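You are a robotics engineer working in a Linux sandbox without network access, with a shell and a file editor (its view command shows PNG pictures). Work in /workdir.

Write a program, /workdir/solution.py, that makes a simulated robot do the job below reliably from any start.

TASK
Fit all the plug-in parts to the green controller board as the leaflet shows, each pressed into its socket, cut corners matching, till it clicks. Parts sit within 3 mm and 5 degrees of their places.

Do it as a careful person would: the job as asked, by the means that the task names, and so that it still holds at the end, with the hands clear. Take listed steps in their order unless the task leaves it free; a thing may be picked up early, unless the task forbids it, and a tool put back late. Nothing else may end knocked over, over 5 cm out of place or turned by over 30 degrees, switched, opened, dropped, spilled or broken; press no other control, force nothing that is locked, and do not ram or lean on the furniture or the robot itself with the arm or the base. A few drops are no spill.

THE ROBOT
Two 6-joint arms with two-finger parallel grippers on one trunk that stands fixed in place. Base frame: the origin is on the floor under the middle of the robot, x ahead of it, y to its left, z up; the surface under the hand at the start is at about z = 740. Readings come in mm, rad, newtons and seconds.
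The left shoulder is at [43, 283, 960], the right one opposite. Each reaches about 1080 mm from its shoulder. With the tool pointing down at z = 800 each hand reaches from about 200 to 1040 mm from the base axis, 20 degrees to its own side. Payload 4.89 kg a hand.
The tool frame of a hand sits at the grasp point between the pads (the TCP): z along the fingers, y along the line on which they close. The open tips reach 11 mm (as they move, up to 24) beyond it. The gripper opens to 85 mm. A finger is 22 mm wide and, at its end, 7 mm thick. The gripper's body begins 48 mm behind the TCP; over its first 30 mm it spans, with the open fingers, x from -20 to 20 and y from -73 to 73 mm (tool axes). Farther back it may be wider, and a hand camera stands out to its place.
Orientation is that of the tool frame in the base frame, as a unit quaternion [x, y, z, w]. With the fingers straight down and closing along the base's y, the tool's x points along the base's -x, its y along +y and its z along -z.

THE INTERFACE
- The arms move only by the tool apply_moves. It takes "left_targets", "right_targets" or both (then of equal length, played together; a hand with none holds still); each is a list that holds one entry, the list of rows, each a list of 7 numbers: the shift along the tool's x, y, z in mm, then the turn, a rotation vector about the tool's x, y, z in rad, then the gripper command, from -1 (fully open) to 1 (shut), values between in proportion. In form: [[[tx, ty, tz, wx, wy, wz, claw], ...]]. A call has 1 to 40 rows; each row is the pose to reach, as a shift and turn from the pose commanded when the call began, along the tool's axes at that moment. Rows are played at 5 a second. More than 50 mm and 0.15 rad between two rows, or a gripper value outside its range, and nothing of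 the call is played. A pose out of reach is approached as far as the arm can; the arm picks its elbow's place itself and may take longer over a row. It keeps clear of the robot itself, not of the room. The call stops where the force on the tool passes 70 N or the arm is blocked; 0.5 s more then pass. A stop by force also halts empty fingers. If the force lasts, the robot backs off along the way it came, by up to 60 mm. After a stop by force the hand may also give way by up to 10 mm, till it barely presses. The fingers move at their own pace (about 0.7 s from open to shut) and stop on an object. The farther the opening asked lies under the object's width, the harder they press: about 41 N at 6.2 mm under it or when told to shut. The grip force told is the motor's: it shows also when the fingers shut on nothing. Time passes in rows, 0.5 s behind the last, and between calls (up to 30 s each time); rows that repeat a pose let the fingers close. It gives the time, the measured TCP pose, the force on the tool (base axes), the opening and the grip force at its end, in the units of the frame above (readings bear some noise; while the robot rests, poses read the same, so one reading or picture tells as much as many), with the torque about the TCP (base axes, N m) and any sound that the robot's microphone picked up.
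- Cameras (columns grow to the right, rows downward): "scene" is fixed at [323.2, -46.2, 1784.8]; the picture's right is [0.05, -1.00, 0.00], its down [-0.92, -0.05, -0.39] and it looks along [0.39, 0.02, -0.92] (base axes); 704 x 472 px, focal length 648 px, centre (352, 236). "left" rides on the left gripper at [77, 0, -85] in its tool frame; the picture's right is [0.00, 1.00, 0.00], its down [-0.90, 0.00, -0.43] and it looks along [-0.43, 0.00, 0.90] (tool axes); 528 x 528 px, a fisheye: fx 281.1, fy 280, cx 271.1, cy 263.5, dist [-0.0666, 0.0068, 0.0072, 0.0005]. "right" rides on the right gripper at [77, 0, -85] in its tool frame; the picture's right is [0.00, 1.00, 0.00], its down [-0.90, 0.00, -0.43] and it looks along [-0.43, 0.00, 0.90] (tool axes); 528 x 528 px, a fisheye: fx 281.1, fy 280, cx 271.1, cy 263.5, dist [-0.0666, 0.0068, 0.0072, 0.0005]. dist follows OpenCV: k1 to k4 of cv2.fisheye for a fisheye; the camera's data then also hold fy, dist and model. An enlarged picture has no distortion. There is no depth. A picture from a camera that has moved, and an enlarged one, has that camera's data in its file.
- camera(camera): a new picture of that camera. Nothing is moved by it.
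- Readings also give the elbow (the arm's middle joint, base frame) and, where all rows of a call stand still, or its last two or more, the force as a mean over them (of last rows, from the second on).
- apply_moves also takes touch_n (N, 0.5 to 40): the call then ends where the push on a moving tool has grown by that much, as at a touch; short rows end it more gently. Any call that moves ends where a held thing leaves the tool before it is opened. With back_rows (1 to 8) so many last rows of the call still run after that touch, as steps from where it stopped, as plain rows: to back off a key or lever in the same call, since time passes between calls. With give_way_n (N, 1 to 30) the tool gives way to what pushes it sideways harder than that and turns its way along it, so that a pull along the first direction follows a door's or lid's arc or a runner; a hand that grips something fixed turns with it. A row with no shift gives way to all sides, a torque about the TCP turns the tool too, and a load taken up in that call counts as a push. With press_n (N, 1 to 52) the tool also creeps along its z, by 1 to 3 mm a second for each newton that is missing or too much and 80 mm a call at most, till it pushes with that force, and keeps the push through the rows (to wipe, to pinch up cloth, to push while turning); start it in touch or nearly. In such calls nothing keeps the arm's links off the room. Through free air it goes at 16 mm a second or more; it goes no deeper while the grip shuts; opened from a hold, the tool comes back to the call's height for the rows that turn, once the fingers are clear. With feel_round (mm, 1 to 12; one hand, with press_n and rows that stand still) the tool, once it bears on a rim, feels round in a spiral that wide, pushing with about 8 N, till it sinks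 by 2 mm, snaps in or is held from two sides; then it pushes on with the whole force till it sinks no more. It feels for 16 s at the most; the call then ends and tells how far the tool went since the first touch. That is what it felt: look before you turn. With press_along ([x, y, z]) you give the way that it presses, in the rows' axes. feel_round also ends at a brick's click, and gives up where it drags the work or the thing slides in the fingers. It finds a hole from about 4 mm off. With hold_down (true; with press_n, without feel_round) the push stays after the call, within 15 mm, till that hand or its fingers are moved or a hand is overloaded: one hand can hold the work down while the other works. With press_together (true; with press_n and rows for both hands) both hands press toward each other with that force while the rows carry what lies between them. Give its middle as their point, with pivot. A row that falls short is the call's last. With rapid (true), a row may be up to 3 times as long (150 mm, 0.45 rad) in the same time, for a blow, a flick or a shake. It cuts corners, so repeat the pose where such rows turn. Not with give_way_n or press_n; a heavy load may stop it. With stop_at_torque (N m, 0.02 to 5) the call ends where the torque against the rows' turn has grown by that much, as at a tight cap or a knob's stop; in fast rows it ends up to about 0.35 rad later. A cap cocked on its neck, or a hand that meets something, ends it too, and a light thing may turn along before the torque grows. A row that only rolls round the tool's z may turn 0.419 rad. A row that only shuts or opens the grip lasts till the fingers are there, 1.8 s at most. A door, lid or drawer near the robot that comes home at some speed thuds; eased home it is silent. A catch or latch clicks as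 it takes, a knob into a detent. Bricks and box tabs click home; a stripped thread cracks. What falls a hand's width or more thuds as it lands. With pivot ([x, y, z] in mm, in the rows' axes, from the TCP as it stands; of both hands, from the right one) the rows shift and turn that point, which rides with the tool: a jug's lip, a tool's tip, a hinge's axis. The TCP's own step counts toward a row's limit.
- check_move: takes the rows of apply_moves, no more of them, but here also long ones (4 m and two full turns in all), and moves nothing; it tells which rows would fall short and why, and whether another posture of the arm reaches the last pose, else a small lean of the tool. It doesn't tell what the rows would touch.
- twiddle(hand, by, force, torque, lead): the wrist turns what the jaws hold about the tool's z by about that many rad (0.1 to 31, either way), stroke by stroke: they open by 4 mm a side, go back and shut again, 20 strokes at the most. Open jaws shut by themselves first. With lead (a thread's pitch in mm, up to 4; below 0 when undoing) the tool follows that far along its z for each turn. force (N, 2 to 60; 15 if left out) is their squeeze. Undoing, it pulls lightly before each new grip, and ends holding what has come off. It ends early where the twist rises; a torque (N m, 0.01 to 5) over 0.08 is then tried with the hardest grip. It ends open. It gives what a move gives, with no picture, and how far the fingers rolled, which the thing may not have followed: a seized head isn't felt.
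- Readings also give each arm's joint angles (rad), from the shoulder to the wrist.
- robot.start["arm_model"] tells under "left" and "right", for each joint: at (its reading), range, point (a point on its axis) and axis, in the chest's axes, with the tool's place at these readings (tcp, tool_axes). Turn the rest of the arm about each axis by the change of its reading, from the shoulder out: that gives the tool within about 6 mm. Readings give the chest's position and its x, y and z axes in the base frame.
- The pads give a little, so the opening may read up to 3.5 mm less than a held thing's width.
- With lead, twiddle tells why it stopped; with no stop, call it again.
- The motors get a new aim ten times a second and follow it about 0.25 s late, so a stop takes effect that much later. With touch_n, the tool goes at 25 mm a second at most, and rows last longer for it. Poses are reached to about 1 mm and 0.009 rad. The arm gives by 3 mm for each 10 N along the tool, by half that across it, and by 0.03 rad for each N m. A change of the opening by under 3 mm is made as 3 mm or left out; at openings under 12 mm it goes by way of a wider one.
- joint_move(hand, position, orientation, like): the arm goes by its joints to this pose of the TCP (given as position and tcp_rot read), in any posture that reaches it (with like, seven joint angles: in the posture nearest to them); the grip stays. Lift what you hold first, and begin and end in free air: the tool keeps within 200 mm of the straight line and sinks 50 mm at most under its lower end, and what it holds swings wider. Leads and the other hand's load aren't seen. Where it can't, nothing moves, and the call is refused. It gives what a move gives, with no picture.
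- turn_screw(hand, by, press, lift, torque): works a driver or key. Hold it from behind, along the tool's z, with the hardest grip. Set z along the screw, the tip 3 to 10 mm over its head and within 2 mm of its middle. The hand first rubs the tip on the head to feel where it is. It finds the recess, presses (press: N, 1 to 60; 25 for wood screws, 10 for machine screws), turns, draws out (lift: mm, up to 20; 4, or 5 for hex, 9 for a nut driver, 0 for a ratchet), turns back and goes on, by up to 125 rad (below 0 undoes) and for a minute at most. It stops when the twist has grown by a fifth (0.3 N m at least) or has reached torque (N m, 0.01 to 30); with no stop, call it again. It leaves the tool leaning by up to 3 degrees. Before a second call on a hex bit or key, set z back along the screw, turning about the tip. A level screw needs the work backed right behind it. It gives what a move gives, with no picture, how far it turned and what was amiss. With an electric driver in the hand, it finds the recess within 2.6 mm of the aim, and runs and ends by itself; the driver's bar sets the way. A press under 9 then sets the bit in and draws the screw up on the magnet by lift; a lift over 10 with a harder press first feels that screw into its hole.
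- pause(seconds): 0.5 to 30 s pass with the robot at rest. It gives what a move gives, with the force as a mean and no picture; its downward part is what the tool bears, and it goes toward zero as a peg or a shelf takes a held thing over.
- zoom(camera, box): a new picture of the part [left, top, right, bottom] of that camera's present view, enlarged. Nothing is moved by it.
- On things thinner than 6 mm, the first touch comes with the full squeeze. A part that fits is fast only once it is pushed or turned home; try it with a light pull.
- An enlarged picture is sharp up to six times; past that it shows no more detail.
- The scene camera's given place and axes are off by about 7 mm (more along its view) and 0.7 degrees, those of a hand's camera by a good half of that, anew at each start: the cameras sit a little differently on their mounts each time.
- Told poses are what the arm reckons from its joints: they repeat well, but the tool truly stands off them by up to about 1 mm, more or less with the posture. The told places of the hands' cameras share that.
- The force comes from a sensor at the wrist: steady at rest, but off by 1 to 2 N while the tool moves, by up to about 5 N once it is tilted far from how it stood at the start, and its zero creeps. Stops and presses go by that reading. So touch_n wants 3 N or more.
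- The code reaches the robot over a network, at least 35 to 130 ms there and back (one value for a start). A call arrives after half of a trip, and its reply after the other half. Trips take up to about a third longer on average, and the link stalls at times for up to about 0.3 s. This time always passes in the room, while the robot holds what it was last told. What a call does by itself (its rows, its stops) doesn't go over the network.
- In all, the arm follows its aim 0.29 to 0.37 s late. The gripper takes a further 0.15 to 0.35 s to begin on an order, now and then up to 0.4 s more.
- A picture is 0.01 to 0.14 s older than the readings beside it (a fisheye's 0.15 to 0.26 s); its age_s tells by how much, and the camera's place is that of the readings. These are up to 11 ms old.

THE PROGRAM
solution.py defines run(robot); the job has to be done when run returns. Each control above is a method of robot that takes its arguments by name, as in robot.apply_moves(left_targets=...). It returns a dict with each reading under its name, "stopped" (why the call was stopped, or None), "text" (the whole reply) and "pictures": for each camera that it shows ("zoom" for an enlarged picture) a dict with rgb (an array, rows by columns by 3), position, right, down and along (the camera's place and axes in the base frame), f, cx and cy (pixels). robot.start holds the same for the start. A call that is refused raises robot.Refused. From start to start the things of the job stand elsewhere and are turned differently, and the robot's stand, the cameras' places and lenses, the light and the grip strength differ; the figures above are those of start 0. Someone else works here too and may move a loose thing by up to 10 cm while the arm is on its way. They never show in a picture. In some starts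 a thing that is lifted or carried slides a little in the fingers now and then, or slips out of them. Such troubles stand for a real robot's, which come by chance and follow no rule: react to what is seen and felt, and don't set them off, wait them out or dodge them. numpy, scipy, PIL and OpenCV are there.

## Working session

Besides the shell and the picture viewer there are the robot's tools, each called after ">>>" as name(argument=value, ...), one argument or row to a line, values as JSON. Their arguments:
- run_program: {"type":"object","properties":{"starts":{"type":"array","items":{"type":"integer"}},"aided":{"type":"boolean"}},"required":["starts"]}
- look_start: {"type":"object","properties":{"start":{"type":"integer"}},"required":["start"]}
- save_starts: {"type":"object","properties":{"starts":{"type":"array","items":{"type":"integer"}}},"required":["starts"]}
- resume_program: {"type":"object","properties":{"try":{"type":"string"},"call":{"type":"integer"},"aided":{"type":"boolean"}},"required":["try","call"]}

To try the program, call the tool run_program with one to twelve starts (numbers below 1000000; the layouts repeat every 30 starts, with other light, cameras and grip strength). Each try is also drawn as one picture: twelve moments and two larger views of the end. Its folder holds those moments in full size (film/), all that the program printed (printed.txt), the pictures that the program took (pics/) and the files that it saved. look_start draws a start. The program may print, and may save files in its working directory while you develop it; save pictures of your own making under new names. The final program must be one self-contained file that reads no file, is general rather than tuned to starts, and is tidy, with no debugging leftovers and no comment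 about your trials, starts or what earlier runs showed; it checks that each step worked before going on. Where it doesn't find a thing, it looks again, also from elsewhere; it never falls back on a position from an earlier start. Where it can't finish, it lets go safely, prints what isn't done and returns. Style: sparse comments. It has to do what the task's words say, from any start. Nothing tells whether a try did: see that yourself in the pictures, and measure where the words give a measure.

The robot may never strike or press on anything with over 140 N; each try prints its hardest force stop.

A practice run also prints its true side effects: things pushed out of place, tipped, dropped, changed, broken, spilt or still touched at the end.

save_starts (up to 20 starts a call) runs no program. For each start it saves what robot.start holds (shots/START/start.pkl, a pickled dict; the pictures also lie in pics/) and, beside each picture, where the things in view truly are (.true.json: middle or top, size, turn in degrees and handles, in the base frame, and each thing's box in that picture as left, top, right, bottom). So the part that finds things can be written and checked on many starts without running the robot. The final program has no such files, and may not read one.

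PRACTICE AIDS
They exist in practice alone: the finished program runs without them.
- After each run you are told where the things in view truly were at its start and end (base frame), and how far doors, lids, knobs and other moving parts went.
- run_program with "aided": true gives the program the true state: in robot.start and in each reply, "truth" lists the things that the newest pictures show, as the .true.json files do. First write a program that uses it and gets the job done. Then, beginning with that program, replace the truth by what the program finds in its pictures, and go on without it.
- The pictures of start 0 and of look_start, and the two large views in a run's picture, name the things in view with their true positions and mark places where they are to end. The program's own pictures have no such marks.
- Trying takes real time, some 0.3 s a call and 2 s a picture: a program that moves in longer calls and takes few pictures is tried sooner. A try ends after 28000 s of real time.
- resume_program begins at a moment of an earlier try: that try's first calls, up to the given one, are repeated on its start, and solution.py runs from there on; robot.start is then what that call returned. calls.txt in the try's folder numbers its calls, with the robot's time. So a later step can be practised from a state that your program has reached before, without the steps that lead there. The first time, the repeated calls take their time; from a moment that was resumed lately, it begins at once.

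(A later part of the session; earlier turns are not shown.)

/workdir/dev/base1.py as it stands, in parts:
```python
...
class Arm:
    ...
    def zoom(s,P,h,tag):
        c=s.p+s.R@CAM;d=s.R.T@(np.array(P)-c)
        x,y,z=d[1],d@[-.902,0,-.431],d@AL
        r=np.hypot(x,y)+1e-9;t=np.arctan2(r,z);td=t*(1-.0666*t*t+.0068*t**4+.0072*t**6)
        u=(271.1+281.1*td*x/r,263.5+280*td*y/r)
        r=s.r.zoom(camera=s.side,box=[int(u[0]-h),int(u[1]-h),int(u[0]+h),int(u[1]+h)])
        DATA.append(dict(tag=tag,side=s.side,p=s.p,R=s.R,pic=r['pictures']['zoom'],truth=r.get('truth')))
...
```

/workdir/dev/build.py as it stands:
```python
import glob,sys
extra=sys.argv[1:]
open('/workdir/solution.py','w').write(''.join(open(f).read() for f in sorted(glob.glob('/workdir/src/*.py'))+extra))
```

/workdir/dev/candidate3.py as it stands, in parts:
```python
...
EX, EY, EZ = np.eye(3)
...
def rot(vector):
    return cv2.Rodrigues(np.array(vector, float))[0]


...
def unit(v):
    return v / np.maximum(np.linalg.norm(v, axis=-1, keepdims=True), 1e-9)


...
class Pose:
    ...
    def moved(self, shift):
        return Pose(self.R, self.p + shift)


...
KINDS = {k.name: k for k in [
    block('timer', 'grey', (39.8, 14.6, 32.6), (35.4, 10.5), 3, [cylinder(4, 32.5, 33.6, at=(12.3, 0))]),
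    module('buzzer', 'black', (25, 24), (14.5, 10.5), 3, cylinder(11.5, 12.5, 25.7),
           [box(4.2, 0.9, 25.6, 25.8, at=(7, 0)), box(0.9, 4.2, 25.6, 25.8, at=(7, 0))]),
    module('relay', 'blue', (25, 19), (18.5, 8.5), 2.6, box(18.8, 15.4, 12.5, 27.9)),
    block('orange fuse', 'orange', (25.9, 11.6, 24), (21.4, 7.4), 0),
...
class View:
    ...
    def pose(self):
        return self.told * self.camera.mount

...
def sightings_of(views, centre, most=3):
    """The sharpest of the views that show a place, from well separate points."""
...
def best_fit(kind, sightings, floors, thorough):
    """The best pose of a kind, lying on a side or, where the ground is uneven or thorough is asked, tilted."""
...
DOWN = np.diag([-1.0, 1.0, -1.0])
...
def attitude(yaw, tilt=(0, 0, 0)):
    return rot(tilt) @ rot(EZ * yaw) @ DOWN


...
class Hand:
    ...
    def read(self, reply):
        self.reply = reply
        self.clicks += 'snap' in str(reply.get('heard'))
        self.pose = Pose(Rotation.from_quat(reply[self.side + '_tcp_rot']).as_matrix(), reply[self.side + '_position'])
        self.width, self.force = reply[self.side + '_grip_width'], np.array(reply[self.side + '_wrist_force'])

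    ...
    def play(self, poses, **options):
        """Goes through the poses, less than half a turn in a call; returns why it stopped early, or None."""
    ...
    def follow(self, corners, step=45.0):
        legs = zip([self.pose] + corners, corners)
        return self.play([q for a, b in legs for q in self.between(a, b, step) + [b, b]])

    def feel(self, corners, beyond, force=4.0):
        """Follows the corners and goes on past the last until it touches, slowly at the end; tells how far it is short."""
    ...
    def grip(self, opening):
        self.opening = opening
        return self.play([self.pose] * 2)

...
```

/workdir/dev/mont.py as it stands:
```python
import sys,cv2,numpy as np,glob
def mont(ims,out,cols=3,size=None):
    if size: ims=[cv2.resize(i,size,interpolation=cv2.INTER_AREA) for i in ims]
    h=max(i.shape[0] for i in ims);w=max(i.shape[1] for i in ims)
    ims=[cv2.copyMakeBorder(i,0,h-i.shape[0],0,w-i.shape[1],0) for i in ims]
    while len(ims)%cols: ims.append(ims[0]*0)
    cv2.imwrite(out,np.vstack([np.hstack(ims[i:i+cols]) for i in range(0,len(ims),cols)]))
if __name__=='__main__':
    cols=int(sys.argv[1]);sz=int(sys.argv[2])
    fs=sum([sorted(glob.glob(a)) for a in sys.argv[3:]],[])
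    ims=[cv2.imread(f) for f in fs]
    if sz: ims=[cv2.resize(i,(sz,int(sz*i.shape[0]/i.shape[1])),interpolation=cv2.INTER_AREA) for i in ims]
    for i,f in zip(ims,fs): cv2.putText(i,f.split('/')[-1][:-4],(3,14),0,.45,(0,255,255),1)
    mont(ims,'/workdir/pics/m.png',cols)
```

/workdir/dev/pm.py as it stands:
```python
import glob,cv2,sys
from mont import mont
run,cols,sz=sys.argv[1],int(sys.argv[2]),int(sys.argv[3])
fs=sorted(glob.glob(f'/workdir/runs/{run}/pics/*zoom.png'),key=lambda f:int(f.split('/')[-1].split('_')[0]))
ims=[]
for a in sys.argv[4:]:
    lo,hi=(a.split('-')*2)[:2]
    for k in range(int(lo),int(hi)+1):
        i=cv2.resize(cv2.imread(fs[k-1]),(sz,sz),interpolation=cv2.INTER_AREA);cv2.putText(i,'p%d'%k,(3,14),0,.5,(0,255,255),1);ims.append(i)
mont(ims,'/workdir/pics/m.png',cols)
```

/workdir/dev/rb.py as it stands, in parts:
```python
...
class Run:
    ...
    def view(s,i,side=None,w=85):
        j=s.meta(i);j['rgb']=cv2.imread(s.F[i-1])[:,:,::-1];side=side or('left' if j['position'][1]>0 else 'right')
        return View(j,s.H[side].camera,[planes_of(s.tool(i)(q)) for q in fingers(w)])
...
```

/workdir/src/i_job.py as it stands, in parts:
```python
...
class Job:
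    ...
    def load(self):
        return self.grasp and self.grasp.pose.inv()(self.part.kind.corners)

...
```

```bash
cd /workdir; sed -n 684,705p runs/061_start322/log.txt | cut -c1-260; sed -n 1674,1684p runs/061_start322/calls.txt | cut -c1-200; for r in runs/061_*; do echo $r; grep -B3 -A4 "NUDGE" $r/log.txt | grep "feel\|NUDGE\|examine" | cut -c1-110 | awk '/NUDGE/{print p2;print p1;print;f=1;next} f&&/examine/{print;f=0} {p2=p1;p1=$0}' | cut -c18- ; done; python3 dev/pm.py 061_start322 4 380 608-611 612 617 627 628
```

```text
2854.9 #1642 p593   last e0.59 c0.45 [-0.4 -0.6 -0. ] err [-1.4  0.4 -0. ] tilt 0/0
2859.7 #1644 p593   feel False -0.2 [-0.6 -0.3  0.3]
2861.4 #1646 p594   snap w56 true [-1.2 -0.7 -0. ] tilt 0/0
2864.2 #1647 p594   took w14.8
2868.7 #1649 p594 DROP leads orange terminal [691.3 380.8 812.5]
2873.5 #1652 p594 RECOVER the orange terminal has slipped out fit e0.59 c0.45 best e0.80 c0.53
2880.7 #1671 p609 search cpu 1 [648.2 329.8 856.6] lack [] weak []
2887.7 #1675 p611 examine orange terminal [694.7 406.1 747.6] up [-1. -0.  0.] e0.72 c0.32 2 moved [ 0.4 -0.1  0.2]  err [-1.3  0.1  0.6] tilt 90/90
2887.7 #1675 p611 FORCED
2896.7 #1678 p611   feel True -3.8 [-0.5 -0.5  1.4]
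2899.6 #1680 p611    ! None stopped in row 6 (left hand): the force on the tool passed its limit at 81 N (the readings are from after the stop); the commanded pose is now the mea {'touch_n': 10}
2899.6 #1680 p611   feel True 21.5 [-0.5 -0.9  0.1]
2901.0 #1681 p611 NUDGE cpu 0 [694.7 406.1 747.6] [  0. -40.   0.]
2901.0 #1681 p611 RECOVER forced nudge fit e0.72 c0.33 best e0.72 c0.32
2909.9 #1700 p626 search cpu 1 [694.7 386.1 747.6] lack [] weak []
2917.8 #1704 p628 examine orange terminal [761.4 399.2 747.7] up [1. 0. 0.] e0.80 c0.44 2 moved [ 0.3 -0.3 -0.2]  err [-1.6 -0.8 -0.3] tilt 90/90
2917.8 #1704 p628 plan left shift [761.4 399.2 747.7] w14.8 f26 gap10 lean30 up cpu 2.2
2924.3 #1707 p629   last e0.79 c0.65 [-0.4  0.1  0. ] err [-2.  -0.6 -0.3] tilt 90/90
2931.6 #1709 p629   feel False -0.5 [ 0.7  0.3 -1. ]
2933.3 #1711 p630   snap w53 true [0.7 0.3 0. ] tilt 90/90
2937.0 #1712 p630   took w14.8
2937.0 #1713 p631   hold same g0.67 true [0.3 0.3 0.7] tilt 90/90 w14.8
1674 2887.7 s apply_moves
1675 2887.8 s zoom
1676 2889.4 s apply_moves
1677 2891.2 s apply_moves
1678 2896.7 s apply_moves
1679 2897.9 s apply_moves
1680 2899.6 s apply_moves
1681 2901.0 s apply_moves
1682 2903.4 s apply_moves
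1683 2905.4 s apply_moves
1684 2905.5 s zoom
runs/061_start307
 feel False -0.4 [-0.4 -0.2  0.6]
 feel False 0.7 [0.3 0.  0.2]
UDGE cpu 2 [583.4 412.7 753.1] [-39.6 -39.6   0. ]
xamine buzzer [545.  382.  753.1] up [ 0. -0.  1.] e0.74 c0.41 2 moved [-0.1  0.2 -0.1] flip 
  feel False -0.3 [0.7 0.5 1.1]
  feel False -0.1 [ 0.7 -0.1  0.2]
NUDGE cpu 0 [676.  166.5 746.2] [-54.1  14.5   0. ]
examine orange fuse [630.3 171.3 746.2] up [-0.  1. -0.] e0.74 c0.53 2 moved [ 0.6  0.2 -0.1]
  feel True -3.4 [0.7 0.  2. ]
  feel False -0.3 [0.9 0.4 1.3]
NUDGE cpu 0 [801.  -75.2 748.4] [-40.   0.   0.]
examine green lamp [785.4 -75.6 748.1] up [-0.   1.  -0.1] e0.73 c0.61 2 moved [-0.5  0.1 -0.
   feel True -4.0 [0.9 0.  1.4]
   feel False -0.0 [0.8 0.1 0.8]
 NUDGE cpu 0 [787.6 204.7 748.4] [-34.6 -20.    0. ]
 examine green lamp [764.6 200.4 748.1] up [-0.  -1.  -0.1] e0.62 c0.54 2 moved [0.1 0.5 0. ]
   feel True -3.2 [0.8 0.6 1.7]
   feel False -0.2 [1.3 0.1 0.8]
 NUDGE cpu 1 [510.  -85.1 756. ] [-38.6  10.4   0. ]
 examine yellow lamp [487.4 -84.3 748.1] up [ 0.   1.  -0.1] e0.77 c0.64 2 moved [-0.5 -0.4 -
   feel True -4.1 [0.9 0.1 1.6]
   feel False -1.0 [ 0.7 -0.4  0.1]
 NUDGE cpu 0 [807.  -22.4 755.6] [-40.   0.   0.]
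 examine red lamp [772.9 -21.7 748.4] up [ 1.  -0.  -0.1] e0.73 c0.56 2 moved [ 0.2  0.6 -0.1
   feel True -4.2 [0.9 0.1 1.5]
   feel False -0.4 [-0.6  1.7  5.2]
 NUDGE cpu 1 [763.2  84.8 747.9] [-10.4 -38.6   0. ]
 examine orange terminal [754.1  47.3 747.9] up [ 1. -0. -0.] e0.68 c0.40 2 moved [ 0.4 -0.2 
runs/061_start313
 feel False 0.3 [-0.2 -0.4 -0.2]
 feel False -0.1 [ 0.1 -0.2 -0.4]
UDGE cpu 2 [578.  414.4 753.2] [-56.   0.   0.]
xamine buzzer [528.  408.5 753.2] up [ 0. -0.  1.] e0.77 c0.46 2 moved [ 0.3 -0.2 -0.1]  err 
  feel False 0.1 [-0.5 -0.5  1.2]
  feel False 0.1 [-0.1 -0.8  0.6]
NUDGE cpu 2 [577.8 418.6 754.2] [-39.6 -39.6   0. ]
examine relay [479.3 417.3 749.6] up [-0.  -1.  -0.1] e0.72 c0.63 2 moved [-0.   0.2 -0. ] fl
  feel True -3.1 [-0.1 -1.3  1.8]
  feel True 20.2 [-1.8 -0.9  4.4]
NUDGE cpu 1 [616.6 166.  746.1] [-38.6  10.4   0. ]
examine orange fuse [599.1 170.3 746.2] up [-0.  1. -0.] e0.77 c0.47 2 moved [-0.4  0.7 -0. ]
  feel True -3.8 [-0.5 -0.6  1.9]
  feel False 0.2 [ 0.5 -0.4  0.9]
NUDGE cpu 0 [791.  -82.6 748.5] [-38.6 -10.4   0. ]
examine green lamp [778.2 -85.7 748.3] up [-0.   1.  -0.1] e0.69 c0.48 2 moved [-0.2 -0.   0.
   feel True -3.2 [ 0.3 -1.1  2.2]
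   feel False 0.1 [ 0.7 -1.4  1.2]
 NUDGE cpu 0 [777.4  74.3 748.1] [-38.6  10.4   0. ]
 examine green lamp [775.4  76.5 748.1] up [-0.  -1.  -0.1] e0.66 c0.50 2 moved [-0.1  0.2  0
   feel True -3.5 [-0.9 -0.9  1.9]
   feel False 0.0 [-0.7 -0.9  1.1]
 NUDGE cpu 1 [515.7 -65.1 748.1] [-40.   0.   0.]
 examine yellow lamp [516.5 -64.3 748.1] up [ 0.  -1.  -0.1] e0.60 c0.50 2 moved [ 0.  -0.7  
   feel True -3.6 [-0.4  0.   3.5]
   feel False -0.0 [-1.2  0.1  1.9]
 NUDGE cpu 1 [ 670.6 -144.5  748.4] [ 38.6 -10.4   0. ]
 examine red lamp [ 666.5 -143.9  748.4] up [ 1.  -0.  -0.1] e0.67 c0.56 2 moved [ 0.8 -0.1 -
   feel True -3.9 [-0.8 -0.2  2.9]
   feel False 0.3 [-1.   0.4  2.1]
 NUDGE cpu 1 [ 666.5 -143.9  748.4] [ 25.5 -25.5   0. ]
 examine red lamp [ 672.5 -154.7  748.1] up [ 0.   1.  -0.1] e0.79 c0.63 2 moved [-1.2 -0.8 -
   feel True -3.8 [-0.4 -0.8  2.8]
   feel False -0.5 [ 0.  -0.7  1.8]
 NUDGE cpu 0 [787.2  61.3 748.2] [-40.   0.   0.]
 examine red lamp [785.1  60.9 748.2] up [-0.   1.  -0.1] e0.68 c0.48 2 moved [-0.8 -0.3  0. 
   feel True -3.9 [-0.1 -0.5  3. ]
   feel True 15.3 [-0.7 -0.9  2.8]
 NUDGE cpu 0 [785.1  60.9 748.2] [-38.6  10.4   0. ]
 examine red lamp [779.9  61.6 748.1] up [-0.   1.  -0.1] e0.78 c0.57 2 moved [-0.9 -1.5 -0. 
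   feel True -3.3 [ 1.5 -1.7  2.1]
   feel False -0.4 [ 1.2 -2.2  0.8]
 NUDGE cpu 0 [779.9  61.6 748.1] [-10.4  38.6   0. ]
 examine red lamp [780.3  59.9 748.2] up [-0.   1.  -0.1] e0.79 c0.60 2 moved [-0.6 -0.2  0. 
   feel True -3.3 [ 1.7 -1.8  2.4]
   feel False -0.5 [ 0.5 -2.5  4.6]
 NUDGE cpu 0 [780.3  59.9 748.2] [-38.6  10.4   0. ]
 examine red lamp [769.1  66.2 748.1] up [-0.   1.  -0.1] e0.76 c0.52 2 moved [-0.4 -0.3 -0. 
   feel True -3.2 [ 0.5 -1.5  2.4]
   feel False 0.8 [ 1.4 -1.5  1. ]
 NUDGE cpu 0 [760.1  46.2 748. ] [-20.  -34.6   0. ]
 examine orange terminal [758.7  46.5 748. ] up [ 1. -0. -0.] e0.76 c0.52 2 moved [ 0.  -0.5 
runs/061_start316
 feel False -0.5 [0.4 0.2 0.3]
 feel True 33.1 [ 0.  -0.1  0.1]
UDGE cpu 1 [744.3 374.5 752.7] [-56.   0.   0.]
xamine buzzer [723.6 383.5 752.7] up [ 1.  -0.  -0.1] e0.70 c0.56 2 moved [ 0.4 -0.1 -0. ]  e
  feel False -0.3 [-0.3  0.4  0.8]
  feel False 0.7 [0.1 0.4 0.4]
NUDGE cpu 2 [638.9 366.  754.1] [-28.  -48.5   0. ]
examine relay [615.2 318.4 754.2] up [0. 0. 1.] e0.82 c0.50 2 moved [0.4 0.4 0. ] flip err [ 
  feel True -3.0 [-0.5  0.4  1.5]
  feel False 1.2 [-0.1  2.4  5.2]
NUDGE cpu 0 [795.3 403.3 746.2] [  0. -40.   0.]
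examine red fuse [795.4 364.7 746.1] up [ 0.  1. -0.] e0.71 c0.67 2 moved [ 0.6  0.5 -0.1]  e
  feel True -3.1 [-0.3  0.3  1.6]
  feel False 0.7 [0.5 2.4 5.1]
NUDGE cpu 1 [689.2 398.5 752.3] [-10.4 -38.6   0. ]
examine orange fuse [678.9 360.1 752.2] up [ 0. -0.  1.] e0.73 c0.53 2 moved [0.2 0.4 0. ]  e
   feel True -4.6 [-0.1 -1.1  2.5]
   feel False 0.1 [ 0.3 -1.   0.6]
 NUDGE cpu 0 [839.5  -7.2 748.3] [-38.6 -10.4   0. ]
 examine red lamp [826.6 -13.  748. ] up [-0.   1.  -0.1] e0.73 c0.60 2 moved [-0.2  0.2  0. 
   feel False -0.4 [ 0.2 -0.2  1.6]
   feel False 0.1 [ 0.5 -0.2  1.7]
 NUDGE cpu 0 [838.1   6.  748.4] [  0. -56.   0.]
 examine red lamp [838.  -44.2 748.7] up [-1.   0.  -0.1] e0.76 c0.58 2 moved [ 0.2 -0.   0.4
   feel True -3.1 [ 0.  -0.5  3.1]
   feel False -0.5 [ 0.2 -0.6  1.7]
 NUDGE cpu 0 [825.  145.4 747.9] [-28.3 -28.3   0. ]
 examine orange terminal [817.6 135.5 747.9] up [1. 0. 0.] e0.73 c0.38 2 moved [ 0.3  0.1 -0.
   feel True -4.0 [-0.8 -1.9  1.3]
   feel False 0.3 [ 0.8 -2.1  6.2]
 NUDGE cpu 1 [554.9 -75.4 747.7] [-34.6  20.    0. ]
 examine green terminal [525.8 -58.1 747.7] up [-0.  1. -0.] e0.80 c0.72 2 moved [ 0.   0.2 -
runs/061_start322
 feel True -3.6 [-0.2  0.6  0.4]
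 feel False 0.3 [-0.2  2.8  4.5]
UDGE cpu 0 [715.3  33.  752. ] [-20.  -34.6   0. ]
xamine buzzer [698.5   2.6 752.1] up [ 0.  1. -0.] e0.73 c0.55 2 moved [0.4 0.3 0.1]  err [0.
  feel True -3.9 [0.8 0.5 1.4]
  feel False -0.1 [ 0.3 -0.4 -0.2]
NUDGE cpu 0 [725.3 -35.9 749.3] [-28.3  28.3   0. ]
examine relay [713.1 -19.3 752. ] up [ 1.  -0.  -0.2] e0.72 c0.64 2 moved [-0.2 -0.3 -0. ]  e
  feel True -3.3 [ 0.4  0.7 -0.1]
  feel False 1.2 [2.6 1.7 4.1]
NUDGE cpu 0 [ 565.7 -197.4  745.9] [-38.6 -10.4   0. ]
examine orange fuse [ 529.8 -206.   745.8] up [-0.  1. -0.] e0.70 c0.59 2 moved [-0.2  0.2 -0
   feel True -4.1 [0.5 0.9 1.3]
   feel False -0.2 [ 0.8  1.2 -0.5]
 NUDGE cpu 0 [ 740.4 -101.8  755.7] [-34.6 -20.    0. ]
 examine red lamp [ 723.1 -122.   747.8] up [-0.  -1.  -0.1] e0.62 c0.59 2 moved [-0. -0.  0.
   feel True -3.8 [-0.5 -0.5  1.4]
   feel True 21.5 [-0.5 -0.9  0.1]
 NUDGE cpu 0 [694.7 406.1 747.6] [  0. -40.   0.]
 examine orange terminal [761.4 399.2 747.7] up [1. 0. 0.] e0.80 c0.44 2 moved [ 0.3 -0.3 -0.
```

View /workdir/pics/m.png

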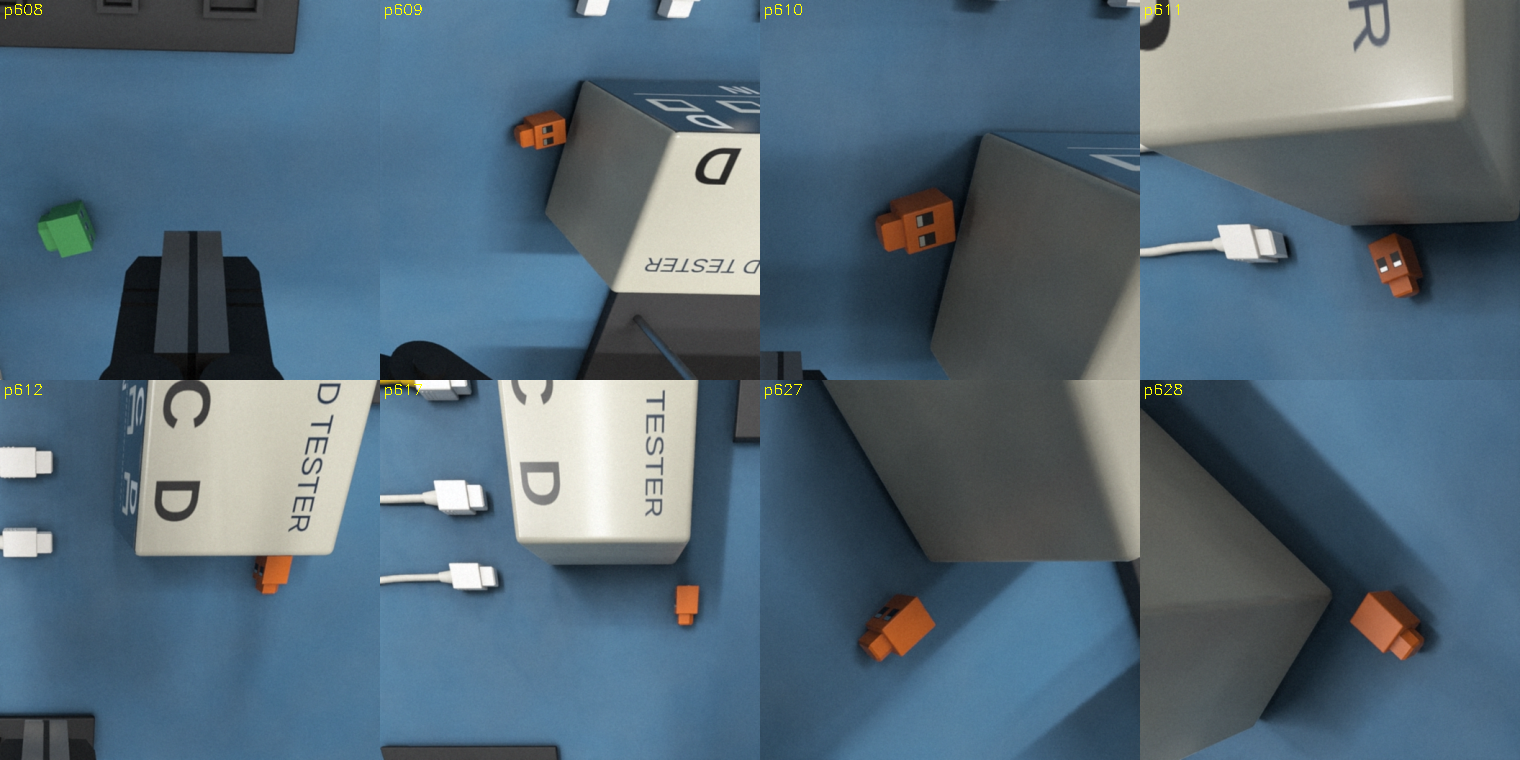

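```bash
cd /workdir; cat > dev/x_drag.py <<'E'

import pickle
np.set_printoptions(precision=1,suppress=True,linewidth=200)
def hand_of(robot,side,n):
    class F: start=pickle.load(open('/workdir/shots/%d/start.pkl'%n,'rb'))
    h=Hand(F,side);h.robot=robot;h.read(robot.start);return h
def run(robot):
    h=hand_of(robot,'left',307);h.grip(0);g=np.random.default_rng(1);L=open('log.txt','w');res={}
    def truth(name,near):
        r=robot.zoom(camera=h.side,box=[100,60,440,400]);T=[t for t in r['truth'] if name in t['name']]
        return min(T,key=lambda t:np.linalg.norm(np.array(t['centre'][:2])-near[:2]))
    def drag(name,c,home,mode):
        h.follow([h.pose.moved(EZ*max(0,830-h.pose.p[2])),Pose(DOWN,[c[0],c[1],840])])
        t=truth(name,c);c=np.array(t['centre'],float)
        way=unit(np.r_[home-c[:2]+g.normal(0,25,2),0]);hd=np.arctan2(way[1],way[0]);turn=(hd+np.pi/4)%(np.pi/2)-np.pi/4-g.integers(2)*np.pi/2
        ahead=g.choice([3,9.5])
        top=Pose(attitude(turn),[*(c+way*ahead)[:2],740+2*(c[2]-740)+24+3])
        h.follow([top.moved(EZ*25)]);a=h.feel([top],9,4)
        if mode=='B':
            h.play([h.pose.moved(-EZ*2)]*2);p=h.pose;b=h.play([p.moved(way*k) for k in range(2,26,2)],touch_n=8)
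        else:
            p=h.pose;b=h.play([p]*2+[p.moved(way*k) for k in range(2,26,2)],press_n=3 if mode=='C' else 5)
        f=h.force;d=h.pose.p-p.p
        h.follow([h.pose.moved(EZ*50)],12);u=truth(name,c+way*20);m=np.array(u['centre'])-c
        print(mode,name,ahead,t['tilt'],u['tilt'],'along %.0f across %.0f'%(m@way,np.cross(way,m)[2]),'dz %.1f'%d[2],f,str(b)[:110],file=L,flush=True)
        res.setdefault((mode,name),[]).append(round(m@way));return np.array(u['centre'],float)
    for name,c,home in(('orange term',[508,274],[440,230]),('red lamp',[518,371],[450,370])):
        for i in range(36): c=drag(name,np.array(c,float),np.array(home),'BCD'[i%3])
    for k,v in res.items(): print(k,v)
E
python3 dev/build.py dev/x_drag.py
```

```text
(no output)
```

>>> resume_program(
  try="057_start307",
  call=949,
  aided=true,
)

```text
start 307: the program ran to its end; ended at 2729 s after 529 calls; force stops 0; side effects: none; picture: runs/062_start307/film.png
truly, at the start (base frame, mm): grey timer module middle [848.0, -206.0, 747.0], turned -177.0 degrees; blue relay board middle [648.0, -394.0, 749.0], turned 115.0 degrees; blue relay board middle [465.0, 45.0, 749.0], turned -34.0 degrees; blue relay board middle [394.0, 162.0, 749.0], turned -113.0 degrees; black buzzer board middle [578.0, 296.0, 760.0], turned 60.0 degrees; orange fuse carrier middle [737.0, 393.0, 746.0], turned -95.0 degrees; red fuse carrier middle [474.0, -191.0, 746.0], turned -15.0 degrees; red lamp board middle [518.0, 371.0, 748.0], turned -24.0 degrees; yellow lamp board middle [750.0, -224.0, 748.0], turned -146.0 degrees; green lamp board middle [708.0, 285.0, 755.0], turned -103.0 degrees; green lamp board middle [614.0, -155.0, 749.0], turned 180.0 degrees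; red lamp board middle [548.0, -187.0, 749.0], turned 56.0 degrees; yellow lamp board middle [725.0, 198.0, 750.0], turned 111.0 degrees; white coding block middle [683.0, -240.0, 762.0], turned 114.0 degrees; orange terminal block middle [508.0, 274.0, 747.0], turned 157.0 degrees; grey terminal block middle [786.0, -283.0, 747.0], turned -121.0 degrees
truly, at the end (base frame, mm): grey timer module middle [660.0, 98.0, 778.0], turned -89.0 degrees; blue relay board middle [660.0, -38.0, 775.0], turned -90.0 degrees; blue relay board middle [660.0, 40.0, 775.0], turned -90.0 degrees; blue relay board middle [660.0, 1.0, 775.0], turned -90.0 degrees; black buzzer board middle [660.0, -86.0, 774.0], turned -92.0 degrees; orange fuse carrier middle [612.0, 112.0, 773.0], turned -91.0 degrees; red fuse carrier middle [612.0, 74.0, 773.0], turned -90.0 degrees; red lamp board middle [431.0, 379.0, 748.0], turned 101.0 degrees; yellow lamp board middle [750.0, -224.0, 748.0], turned -146.0 degrees; green lamp board middle [801.0, 160.0, 748.0], turned 7.0 degrees; green lamp board middle [612.0, -18.0, 777.0], turned -90.0 degrees; red lamp board middle [548.0, -187.0, 749.0], turned 56.0 degrees; yellow lamp board middle [725.0, 198.0, 750.0], turned 111.0 degrees; white coding block middle [683.0, -240.0, 760.0], turned 113.0 degrees; orange terminal block middle [448.0, 238.0, 747.0], turned 153.0 degrees; grey terminal block middle [786.0, -283.0, 747.0], turned -121.0 degrees
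('B', 'orange term') [23, 24, 24, 0, 24, 24, 25, 23, -1, 23, 23, 24]
('C', 'orange term') [24, 24, 23, 24, 23, 24, 24, 24, 23, 24, 23, 24]
('D', 'orange term') [-4, 24, -1, 24, -2, 24, -7, 22, 23, 24, 24, 24]
('B', 'red lamp') [23, 1, -2, -1, 1, -3, 5, 7, 0, 0, 0, 0]
('C', 'red lamp') [-3, -2, 0, -1, 7, -2, -2, 6, -2, -1, 0, 11]
('D', 'red lamp') [-2, -5, -2, 23, 12, 7, -1, 20, -1, -3, -3, -2]
```

```bash
cd /workdir; cut -c1-170 runs/062_start307/log.txt
```

```text
B orange term 3.0 90 90 along 23 across -1 dz 0.3 [2.4 0.7 4.4] None
C orange term 3.0 90 90 along 24 across -0 dz -0.2 [1.7 0.7 2.8] None
D orange term 9.5 90 90 along -4 across 2 dz -7.8 [0.9 0.1 0.7] None
B orange term 9.5 90 90 along 24 across -0 dz -0.1 [1.3 2.1 5.5] None
C orange term 3.0 90 90 along 24 across 1 dz 0.0 [1.5 0.  3.1] None
D orange term 3.0 90 90 along 24 across 0 dz 0.0 [-1.1 -0.3  4.3] None
B orange term 9.5 90 90 along 24 across 0 dz 0.1 [2.4 0.2 5. ] None
C orange term 9.5 90 90 along 23 across 0 dz 0.0 [ 0.8 -0.1  0.6] None
D orange term 9.5 90 90 along -1 across -1 dz -9.1 [ 0.1 -0.2  0. ] None
B orange term 9.5 90 90 along 0 across 0 dz -1.9 [0.5 0.5 0. ] None
C orange term 9.5 90 90 along 24 across -0 dz 0.1 [ 1.1 -1.3  3. ] None
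D orange term 9.5 90 90 along 24 across -0 dz 0.0 [ 2.1 -1.6  5.6] None
B orange term 3.0 90 90 along 24 across -1 dz 0.1 [-0.5  3.1  6.2] None
C orange term 9.5 90 90 along 23 across -0 dz 0.0 [0.2 2.1 4.2] None
D orange term 9.5 90 90 along -2 across -0 dz -12.5 [0.5 0.9 0. ] None
B orange term 9.5 90 90 along 24 across -0 dz -0.1 [0.1 2.3 5.6] None
C orange term 9.5 90 90 along 24 across -0 dz 0.1 [ 1.2 -0.6  3.1] None
D orange term 9.5 90 90 along 24 across -1 dz -0.1 [-0.3  2.9  6. ] None
B orange term 9.5 90 90 along 25 across 0 dz 0.2 [ 1.5 -2.5  5.4] None
C orange term 3.0 90 90 along 24 across 0 dz -0.1 [-0.8  1.6  3.3] None
D orange term 9.5 90 90 along -7 across 1 dz -8.8 [1.1 0.  0.3] None
B orange term 3.0 90 90 along 23 across 0 dz 0.2 [1.8 2.2 6.1] None
C orange term 9.5 90 90 along 24 across 1 dz 0.1 [ 1.8 -1.1  3.4] None
D orange term 3.0 90 90 along 22 across -0 dz -0.2 [3.  0.9 5.7] None
B orange term 9.5 90 90 along -1 across 2 dz -2.4 [ 1.  -0.1  0.6] None
C orange term 9.5 90 90 along 23 across -0 dz -0.1 [-1.4 -0.7  3.7] None
D orange term 9.5 90 90 along 23 across 1 dz 0.1 [2.5 1.5 5.3] None
B orange term 3.0 90 90 along 23 across -1 dz -0.3 [-1.4 -0.1  6.2] None
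C orange term 9.5 90 90 along 24 across -0 dz 0.0 [0.8 0.3 1.2] None
D orange term 3.0 90 90 along 24 across -0 dz -0.3 [-1.4  1.2  6. ] None
B orange term 3.0 90 90 along 23 across 1 dz -0.1 [-1.5 -2.   6.8] None
C orange term 3.0 90 90 along 23 across 2 dz 0.3 [0.9 1.2 2.9] None
D orange term 3.0 90 90 along 24 across 0 dz 0.1 [ 2.  -0.5  4.9] None
B orange term 3.0 90 90 along 24 across 0 dz 0.4 [ 2.1 -1.8  5.6] None
C orange term 9.5 90 90 along 24 across -1 dz -0.2 [-1.1  0.6  3.3] None
D orange term 3.0 90 90 along 24 across 0 dz -0.1 [-2.1  0.   5.9] None
B red lamp 3.0 94 94 along 23 across 1 dz -0.3 [ 2.5 -1.1  5.9] None
C red lamp 9.5 94 94 along -3 across -1 dz -7.2 [0.9 0.4 0.5] None
D red lamp 3.0 94 94 along -2 across -0 dz -2.6 [0.8 0.5 0.4] None
B red lamp 3.0 94 94 along 1 across -1 dz 0.8 [ 1.3 -0.5  4.3] stopped in row 6 (left hand): the force on the tool changed by as much as was asked; the commanded pose now
C red lamp 9.5 94 94 along -2 across -0 dz -4.1 [ 1.1 -0.5  0.3] None
D red lamp 3.0 94 94 along -5 across -2 dz -1.6 [ 1.2 -0.7  0.9] None
B red lamp 3.0 94 94 along -2 across 0 dz 0.9 [0.6 0.2 0. ] stopped in row 10 (left hand): the force on the tool changed by as much as was asked; the commanded pose now l
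C red lamp 9.5 94 94 along 0 across 0 dz -6.4 [0.8 0.  0.6] None
D red lamp 9.5 94 94 along -2 across 0 dz -9.5 [ 1.1 -0.3  0.6] None
B red lamp 9.5 94 94 along -1 across -0 dz -1.7 [0.6 0.  0.6] None
C red lamp 3.0 94 94 along -1 across -2 dz -0.6 [ 1.1 -0.1  0.1] None
D red lamp 3.0 94 94 along 23 across 2 dz -0.1 [ 2.9 -0.6  5.8] None
B red lamp 3.0 94 94 along 1 across -0 dz 1.4 [ 0.3 -0.2  1.6] stopped in row 5 (left hand): the force on the tool changed by as much as was asked; the commanded pose now
C red lamp 3.0 94 109 along 7 across 0 dz -2.0 [0.1 0.1 1.4] None
D red lamp 3.0 109 96 along 12 across -4 dz -5.4 [-0.5 -0.2  5.8] None
B red lamp 3.0 96 96 along -3 across -0 dz -2.1 [-0.2 -0.2  0.3] None
C red lamp 3.0 96 96 along -2 across 1 dz -3.7 [0.3 0.1 0.2] None
D red lamp 9.5 96 109 along 7 across 3 dz -9.1 [ 0.9 -0.1  0.6] None
B red lamp 3.0 109 94 along 5 across -9 dz -1.9 [0.1 0.8 0.8] None
C red lamp 9.5 94 94 along -2 across 0 dz -4.4 [-0.5  0.1  1. ] None
D red lamp 9.5 94 94 along -1 across 0 dz -9.4 [-0.4  0.2  0.9] None
B red lamp 9.5 94 109 along 7 across -0 dz -2.3 [1.2 0.3 0.8] None
C red lamp 9.5 109 96 along 6 across -9 dz -2.7 [ 0.1 -0.1  0.9] None
D red lamp 3.0 96 94 along 20 across -2 dz 0.4 [ 0.8 -0.2  4.1] None
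B red lamp 3.0 94 94 along 0 across 1 dz 0.1 [-1.  -0.7  3.8] stopped in row 4 (left hand): the force on the tool changed by as much as was asked; the commanded pose now 
C red lamp 9.5 94 94 along -2 across 0 dz -5.0 [ 0.4 -0.3  0.4] None
D red lamp 9.5 94 94 along -1 across -1 dz -4.5 [0.9 0.  0.8] None
B red lamp 3.0 94 94 along 0 across -1 dz 0.0 [-0.1  0.8  3.7] stopped in row 6 (left hand): the force on the tool changed by as much as was asked; the commanded pose now
C red lamp 3.0 94 94 along -1 across -1 dz -4.9 [0.2 0.  0.3] None
D red lamp 9.5 94 94 along -3 across -1 dz -9.1 [-0.1  0.9  1.2] None
B red lamp 9.5 94 94 along 0 across 0 dz 0.0 [-0.2  0.4  4.2] stopped in row 2 (left hand): the force on the tool changed by as much as was asked; the commanded pose now 
C red lamp 9.5 94 94 along 0 across 0 dz -5.9 [-0.1 -0.4  0.2] None
D red lamp 3.0 94 94 along -3 across -1 dz -8.8 [ 0.8 -0.2  0.8] None
B red lamp 9.5 94 94 along -0 across -5 dz -2.2 [ 0.8 -0.2  0.7] None
C red lamp 9.5 94 94 along 11 across 8 dz -2.1 [0.7 0.  0.3] None
D red lamp 9.5 94 94 along -2 across -1 dz -5.9 [0.3 0.4 1. ] None
```

```bash
cd /workdir; cat > dev/x_drag.py <<'E'

import pickle
np.set_printoptions(precision=1,suppress=True,linewidth=200)
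def hand_of(robot,side,n):
    class F: start=pickle.load(open('/workdir/shots/%d/start.pkl'%n,'rb'))
    h=Hand(F,side);h.robot=robot;h.read(robot.start);return h
def run(robot):
    h=hand_of(robot,'left',307);h.grip(0);g=np.random.default_rng(2);L=open('log.txt','w');res={};k=KINDS['red lamp']
    def truth(name,near):
        r=robot.zoom(camera=h.side,box=[200,170,340,310]);T=[t for t in r['truth'] if name in t['name']]
        return min(T,key=lambda t:np.linalg.norm(np.array(t['centre'][:2])-near[:2]))
    def drag(name,c,home,mode,ahead):
        c=np.array(c,float);f=best_fit(k,sightings_of([h.view(c,50)],c),np.array([740.]),True);pose=Pose(f.pose.R,c);P=pose(k.skin)
        way=unit(np.cross(EZ,pose.R[:,2]));way=rot(EZ*g.uniform(-.4,.4))@way*np.sign(way[:2]@(home-c[:2]))
        hd=np.arctan2(way[1],way[0]);turn=(hd+np.pi/2)%np.pi-np.pi/2
        top=P[P[:,2]>P[:,2].max()-.8].mean(0)
        top=Pose(attitude(turn),top+way*ahead+EZ*27)
        h.follow([top.moved(EZ*25)]);a=h.feel([top],9,4)
        if mode=='B':
            h.play([h.pose.moved(-EZ*1.5)]*2);p=h.pose;b=h.play([p.moved(way*k) for k in range(2,26,2)],touch_n=8)
        else:
            p=h.pose;b=h.play([p]*2+[p.moved(way*k) for k in range(2,26,2)],press_n=3 if mode=='C' else 2,touch_n=8)
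        F=h.force;d=h.pose.p-p.p
        h.follow([h.pose.moved(EZ*30),Pose(DOWN,[c[0]+20,c[1],830])],20);u=truth(name,c+way*20);m=np.array(u['centre'])-c
        print(mode,ahead,'q%.2f'%f.quality,u['tilt'],'along %.0f across %.0f'%(m@way,np.cross(way,m)[2]),'short %.1f dz %.1f'%(a[1],d[2]),F,str(b)[:110],file=L,flush=True)
        res.setdefault((mode,ahead),[]).append(round(m@way));return u['centre']
    c=[518,371,748];h.follow([h.pose.moved(EZ*30),Pose(DOWN,[538,371,830])])
    for i in range(42): c=drag('red lamp',c,np.array([450,340]),'BCE'[i%3],(3,9.5)[i%2])
    for k,v in sorted(res.items()): print(k,v)
E
python3 dev/build.py dev/x_drag.py
```

```text
(no output)
```

>>> resume_program(
  try="057_start307",
  call=949,
  aided=true,
)

```text
start 307: the program ran to its end; ended at 2126 s after 268 calls; force stops 0; side effects: none; picture: runs/063_start307/film.png
truly, at the start (base frame, mm): grey timer module middle [848.0, -206.0, 747.0], turned -177.0 degrees; blue relay board middle [648.0, -394.0, 749.0], turned 115.0 degrees; blue relay board middle [465.0, 45.0, 749.0], turned -34.0 degrees; blue relay board middle [394.0, 162.0, 749.0], turned -113.0 degrees; black buzzer board middle [578.0, 296.0, 760.0], turned 60.0 degrees; orange fuse carrier middle [737.0, 393.0, 746.0], turned -95.0 degrees; red fuse carrier middle [474.0, -191.0, 746.0], turned -15.0 degrees; red lamp board middle [518.0, 371.0, 748.0], turned -24.0 degrees; yellow lamp board middle [750.0, -224.0, 748.0], turned -146.0 degrees; green lamp board middle [708.0, 285.0, 755.0], turned -103.0 degrees; green lamp board middle [614.0, -155.0, 749.0], turned 180.0 degrees; red lamp board middle [548.0, -187.0, 749.0], turned 56.0 degrees; yellow lamp board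 middle [725.0, 198.0, 750.0], turned 111.0 degrees; white coding block middle [683.0, -240.0, 762.0], turned 114.0 degrees; orange terminal block middle [508.0, 274.0, 747.0], turned 157.0 degrees; grey terminal block middle [786.0, -283.0, 747.0], turned -121.0 degrees
truly, at the end (base frame, mm): grey timer module middle [660.0, 98.0, 778.0], turned -89.0 degrees; blue relay board middle [660.0, -38.0, 775.0], turned -90.0 degrees; blue relay board middle [660.0, 40.0, 775.0], turned -90.0 degrees; blue relay board middle [660.0, 1.0, 775.0], turned -90.0 degrees; black buzzer board middle [660.0, -86.0, 774.0], turned -92.0 degrees; orange fuse carrier middle [612.0, 112.0, 773.0], turned -91.0 degrees; red fuse carrier middle [612.0, 74.0, 773.0], turned -90.0 degrees; red lamp board middle [394.0, 424.0, 748.0], turned -150.0 degrees; yellow lamp board middle [750.0, -224.0, 748.0], turned -146.0 degrees; green lamp board middle [801.0, 160.0, 748.0], turned 7.0 degrees; green lamp board middle [612.0, -18.0, 777.0], turned -90.0 degrees; red lamp board middle [548.0, -187.0, 749.0], turned 56.0 degrees; yellow lamp board middle [725.0, 198.0, 750.0], turned 111.0 degrees; white coding block middle [683.0, -240.0, 760.0], turned 113.0 degrees; orange terminal block middle [508.0, 274.0, 747.0], turned 157.0 degrees; grey terminal block middle [786.0, -283.0, 747.0], turned -121.0 degrees
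('B', 3) [20, 8, 19, 7, 0, 1, 24]
('B', 9.5) [13, 12, 14, 14, 14, 15, -1]
('C', 3) [8, 25, 7, 0, 1, 17, -1]
('C', 9.5) [-16, 2, -1, 15, 8, 7, 0]
('E', 3) [3, 0, 1, 17, 9, 8, 0]
('E', 9.5) [6, -2, 8, -1, 0, 9, -1]
```

```bash
cd /workdir; cut -c1-170 runs/063_start307/log.txt; grep -n "def nudge" -A22 src/i_job.py
```

```text
B 3 q1.06 94 along 20 across 2 short -3.7 dz 0.1 [ 2.2 -0.8  5.4] None
C 9.5 q0.96 94 along -16 across -5 short -3.4 dz -1.7 [ 0.3 -0.4  0.3] None
E 3 q0.96 94 along 3 across -1 short -3.4 dz 0.1 [0.8 0.2 0.2] None
B 9.5 q1.05 96 along 13 across 2 short -3.6 dz -1.6 [ 0.2 -0.1  0.8] None
C 3 q0.99 109 along 8 across 2 short -3.2 dz 1.0 [0.2 0.3 0.1] None
E 9.5 q0.92 94 along 6 across -4 short -3.1 dz -4.8 [-0.1 -0.5  0.2] None
B 3 q0.95 94 along 8 across -0 short -3.6 dz -0.1 [0.6 0.5 5.7] None
C 9.5 q0.94 94 along 2 across 1 short -3.6 dz 1.1 [0.7 0.  0.2] stopped in row 9 (left hand): the force on the tool changed by as much as was asked; the commanded pose no
E 3 q0.93 94 along -0 across -1 short -3.7 dz 1.4 [0.8 0.  0.8] None
B 9.5 q0.92 94 along 12 across -56 short -3.6 dz 1.0 [ 0.1 -1.1  6.9] stopped in row 7 (left hand): the force on the tool changed by as much as was asked; the commanded p
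C 3 q1.03 94 along 25 across -0 short -3.5 dz -0.2 [2.3 0.2 3.5] None
E 9.5 q1.03 94 along -2 across 0 short -3.3 dz -1.2 [ 0.8 -0.1  0.7] None
B 3 q1.02 94 along 19 across -1 short -3.6 dz 0.0 [2.2 0.5 3.4] None
C 9.5 q1.02 94 along -1 across -1 short -3.5 dz -1.8 [-0.8 -0.4  0.1] None
E 3 q1.01 94 along 1 across -2 short -3.6 dz 0.9 [0.2 0.3 0.3] None
B 9.5 q1.01 96 along 14 across 1 short -3.5 dz -1.2 [ 0.3 -0.4  0.6] None
C 3 q0.96 96 along 7 across -2 short -3.0 dz 1.1 [1.1 0.4 3.6] None
E 9.5 q0.99 109 along 8 across -4 short -3.1 dz -0.1 [1.  0.  0.2] None
B 3 q1.08 94 along 7 across 4 short -3.0 dz -1.7 [0.4 0.1 0.9] None
C 9.5 q1.02 96 along 15 across 6 short -3.4 dz -1.4 [0.3 0.6 0.4] None
E 3 q0.95 94 along 17 across 2 short -2.8 dz 0.3 [-0.2 -0.6  1.9] None
B 9.5 q1.01 96 along 14 across 2 short -3.7 dz -1.9 [-0.1  0.3  0.2] None
C 3 q0.97 96 along 0 across 0 short -2.9 dz -0.1 [ 0.  -0.2  0.8] stopped in row 5 (left hand): the force on the tool changed by as much as was asked; the commanded pose 
E 9.5 q0.97 96 along -1 across -1 short -2.8 dz -1.3 [-0.3  0.2  0. ] None
B 3 q0.97 96 along 0 across 0 short -2.9 dz -0.1 [ 1.8 -0.3  3.3] stopped in row 4 (left hand): the force on the tool changed by as much as was asked; the commanded pose 
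C 9.5 q0.97 109 along 8 across -0 short -3.2 dz -1.9 [ 0.1 -0.2  0.4] None
E 3 q0.92 96 along 9 across 3 short -3.4 dz -4.7 [0.7 0.6 0.4] None
B 9.5 q1.00 94 along 14 across -1 short -3.0 dz -1.2 [1.1 1.  0.4] None
C 3 q1.02 94 along 1 across 0 short -3.4 dz -0.2 [ 1.3 -0.5  1.3] stopped in row 6 (left hand): the force on the tool changed by as much as was asked; the commanded pose 
E 9.5 q1.01 94 along 0 across 2 short -3.5 dz -0.4 [0.9 0.2 0.9] None
B 3 q0.99 94 along 1 across 0 short -3.6 dz 0.1 [ 2.1 -0.1  3.1] stopped in row 3 (left hand): the force on the tool changed by as much as was asked; the commanded pose n
C 9.5 q1.00 109 along 7 across 1 short -3.2 dz -2.8 [ 0.5  0.  -0.3] None
E 3 q1.07 96 along 8 across -2 short -3.1 dz -2.8 [ 0.4  0.3 -0.1] None
B 9.5 q1.00 94 along 15 across -3 short -2.9 dz -1.3 [0.8 0.3 1. ] None
C 3 q1.01 94 along 17 across -2 short -3.4 dz -0.5 [1.6 0.6 3.3] None
E 9.5 q1.01 94 along 9 across 1 short -3.6 dz 1.4 [0.9 0.2 0.1] None
B 3 q1.02 94 along 24 across -1 short -3.6 dz 0.0 [1.5 0.9 6.6] None
C 9.5 q1.03 94 along 0 across -1 short -3.5 dz -2.8 [ 0.3 -0.1  0.7] None
E 3 q1.01 94 along 0 across 0 short -3.5 dz -0.1 [0.3 0.9 1.1] stopped in row 4 (left hand): the force on the tool changed by as much as was asked; the commanded pose now
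B 9.5 q1.01 94 along -1 across -2 short -3.6 dz 1.4 [0.5 0.3 6.9] stopped in row 7 (left hand): the force on the tool changed by as much as was asked; the commanded pose 
C 3 q0.99 94 along -1 across -1 short -3.4 dz 0.4 [ 0.2 -0.5  0.3] None
E 9.5 q1.00 94 along -1 across 1 short -3.6 dz 0.2 [ 0.5 -0.1  0.6] stopped in row 5 (left hand): the force on the tool changed by as much as was asked; the commanded pos
254:    def nudge(self, part):
255-        """Pushes or drags a part that is hemmed in toward more open ground; it has to be found again afterwards."""
256-        room = self.room()
257-        strokes = room.nudges(part)
258-        first = self.setbacks % 4 * len(strokes) // 8
259-        for hand, (begin, shift, on_top) in product(self.hands_for(part.pose.p), strokes[first:] + strokes[:first]):
260-            above = room.arm_clear(hand, [begin, begin.moved(shift)]) and room.hover(begin, 0)
261-            corners = above and Room(self.scene).route(hand, hand.pose, above.moved(EZ * 15), 0)
262-            if corners:
263-                self.use(hand)
264-                hand.grip(0)
265-                self.move(corners)
266-                self.forget(part, part.pose.p + shift / 2)
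267-                touched, short = hand.feel([begin], 8 * on_top)
268-                if short < 2.5:
269-                    if touched and on_top:
270-                        hand.play([hand.pose.moved(-2 * EZ)] * 2)
271-                    hand.feel([hand.pose.moved(shift)], 0, 10 if on_top else 6)
272-                    self.move([hand.pose.moved(3 * (EZ if on_top else -unit(shift)))])
273-                return
274-
275-    def last_look(self, plan):
276-        """Makes sure from just above that the part is still there, and aims at it."""
```

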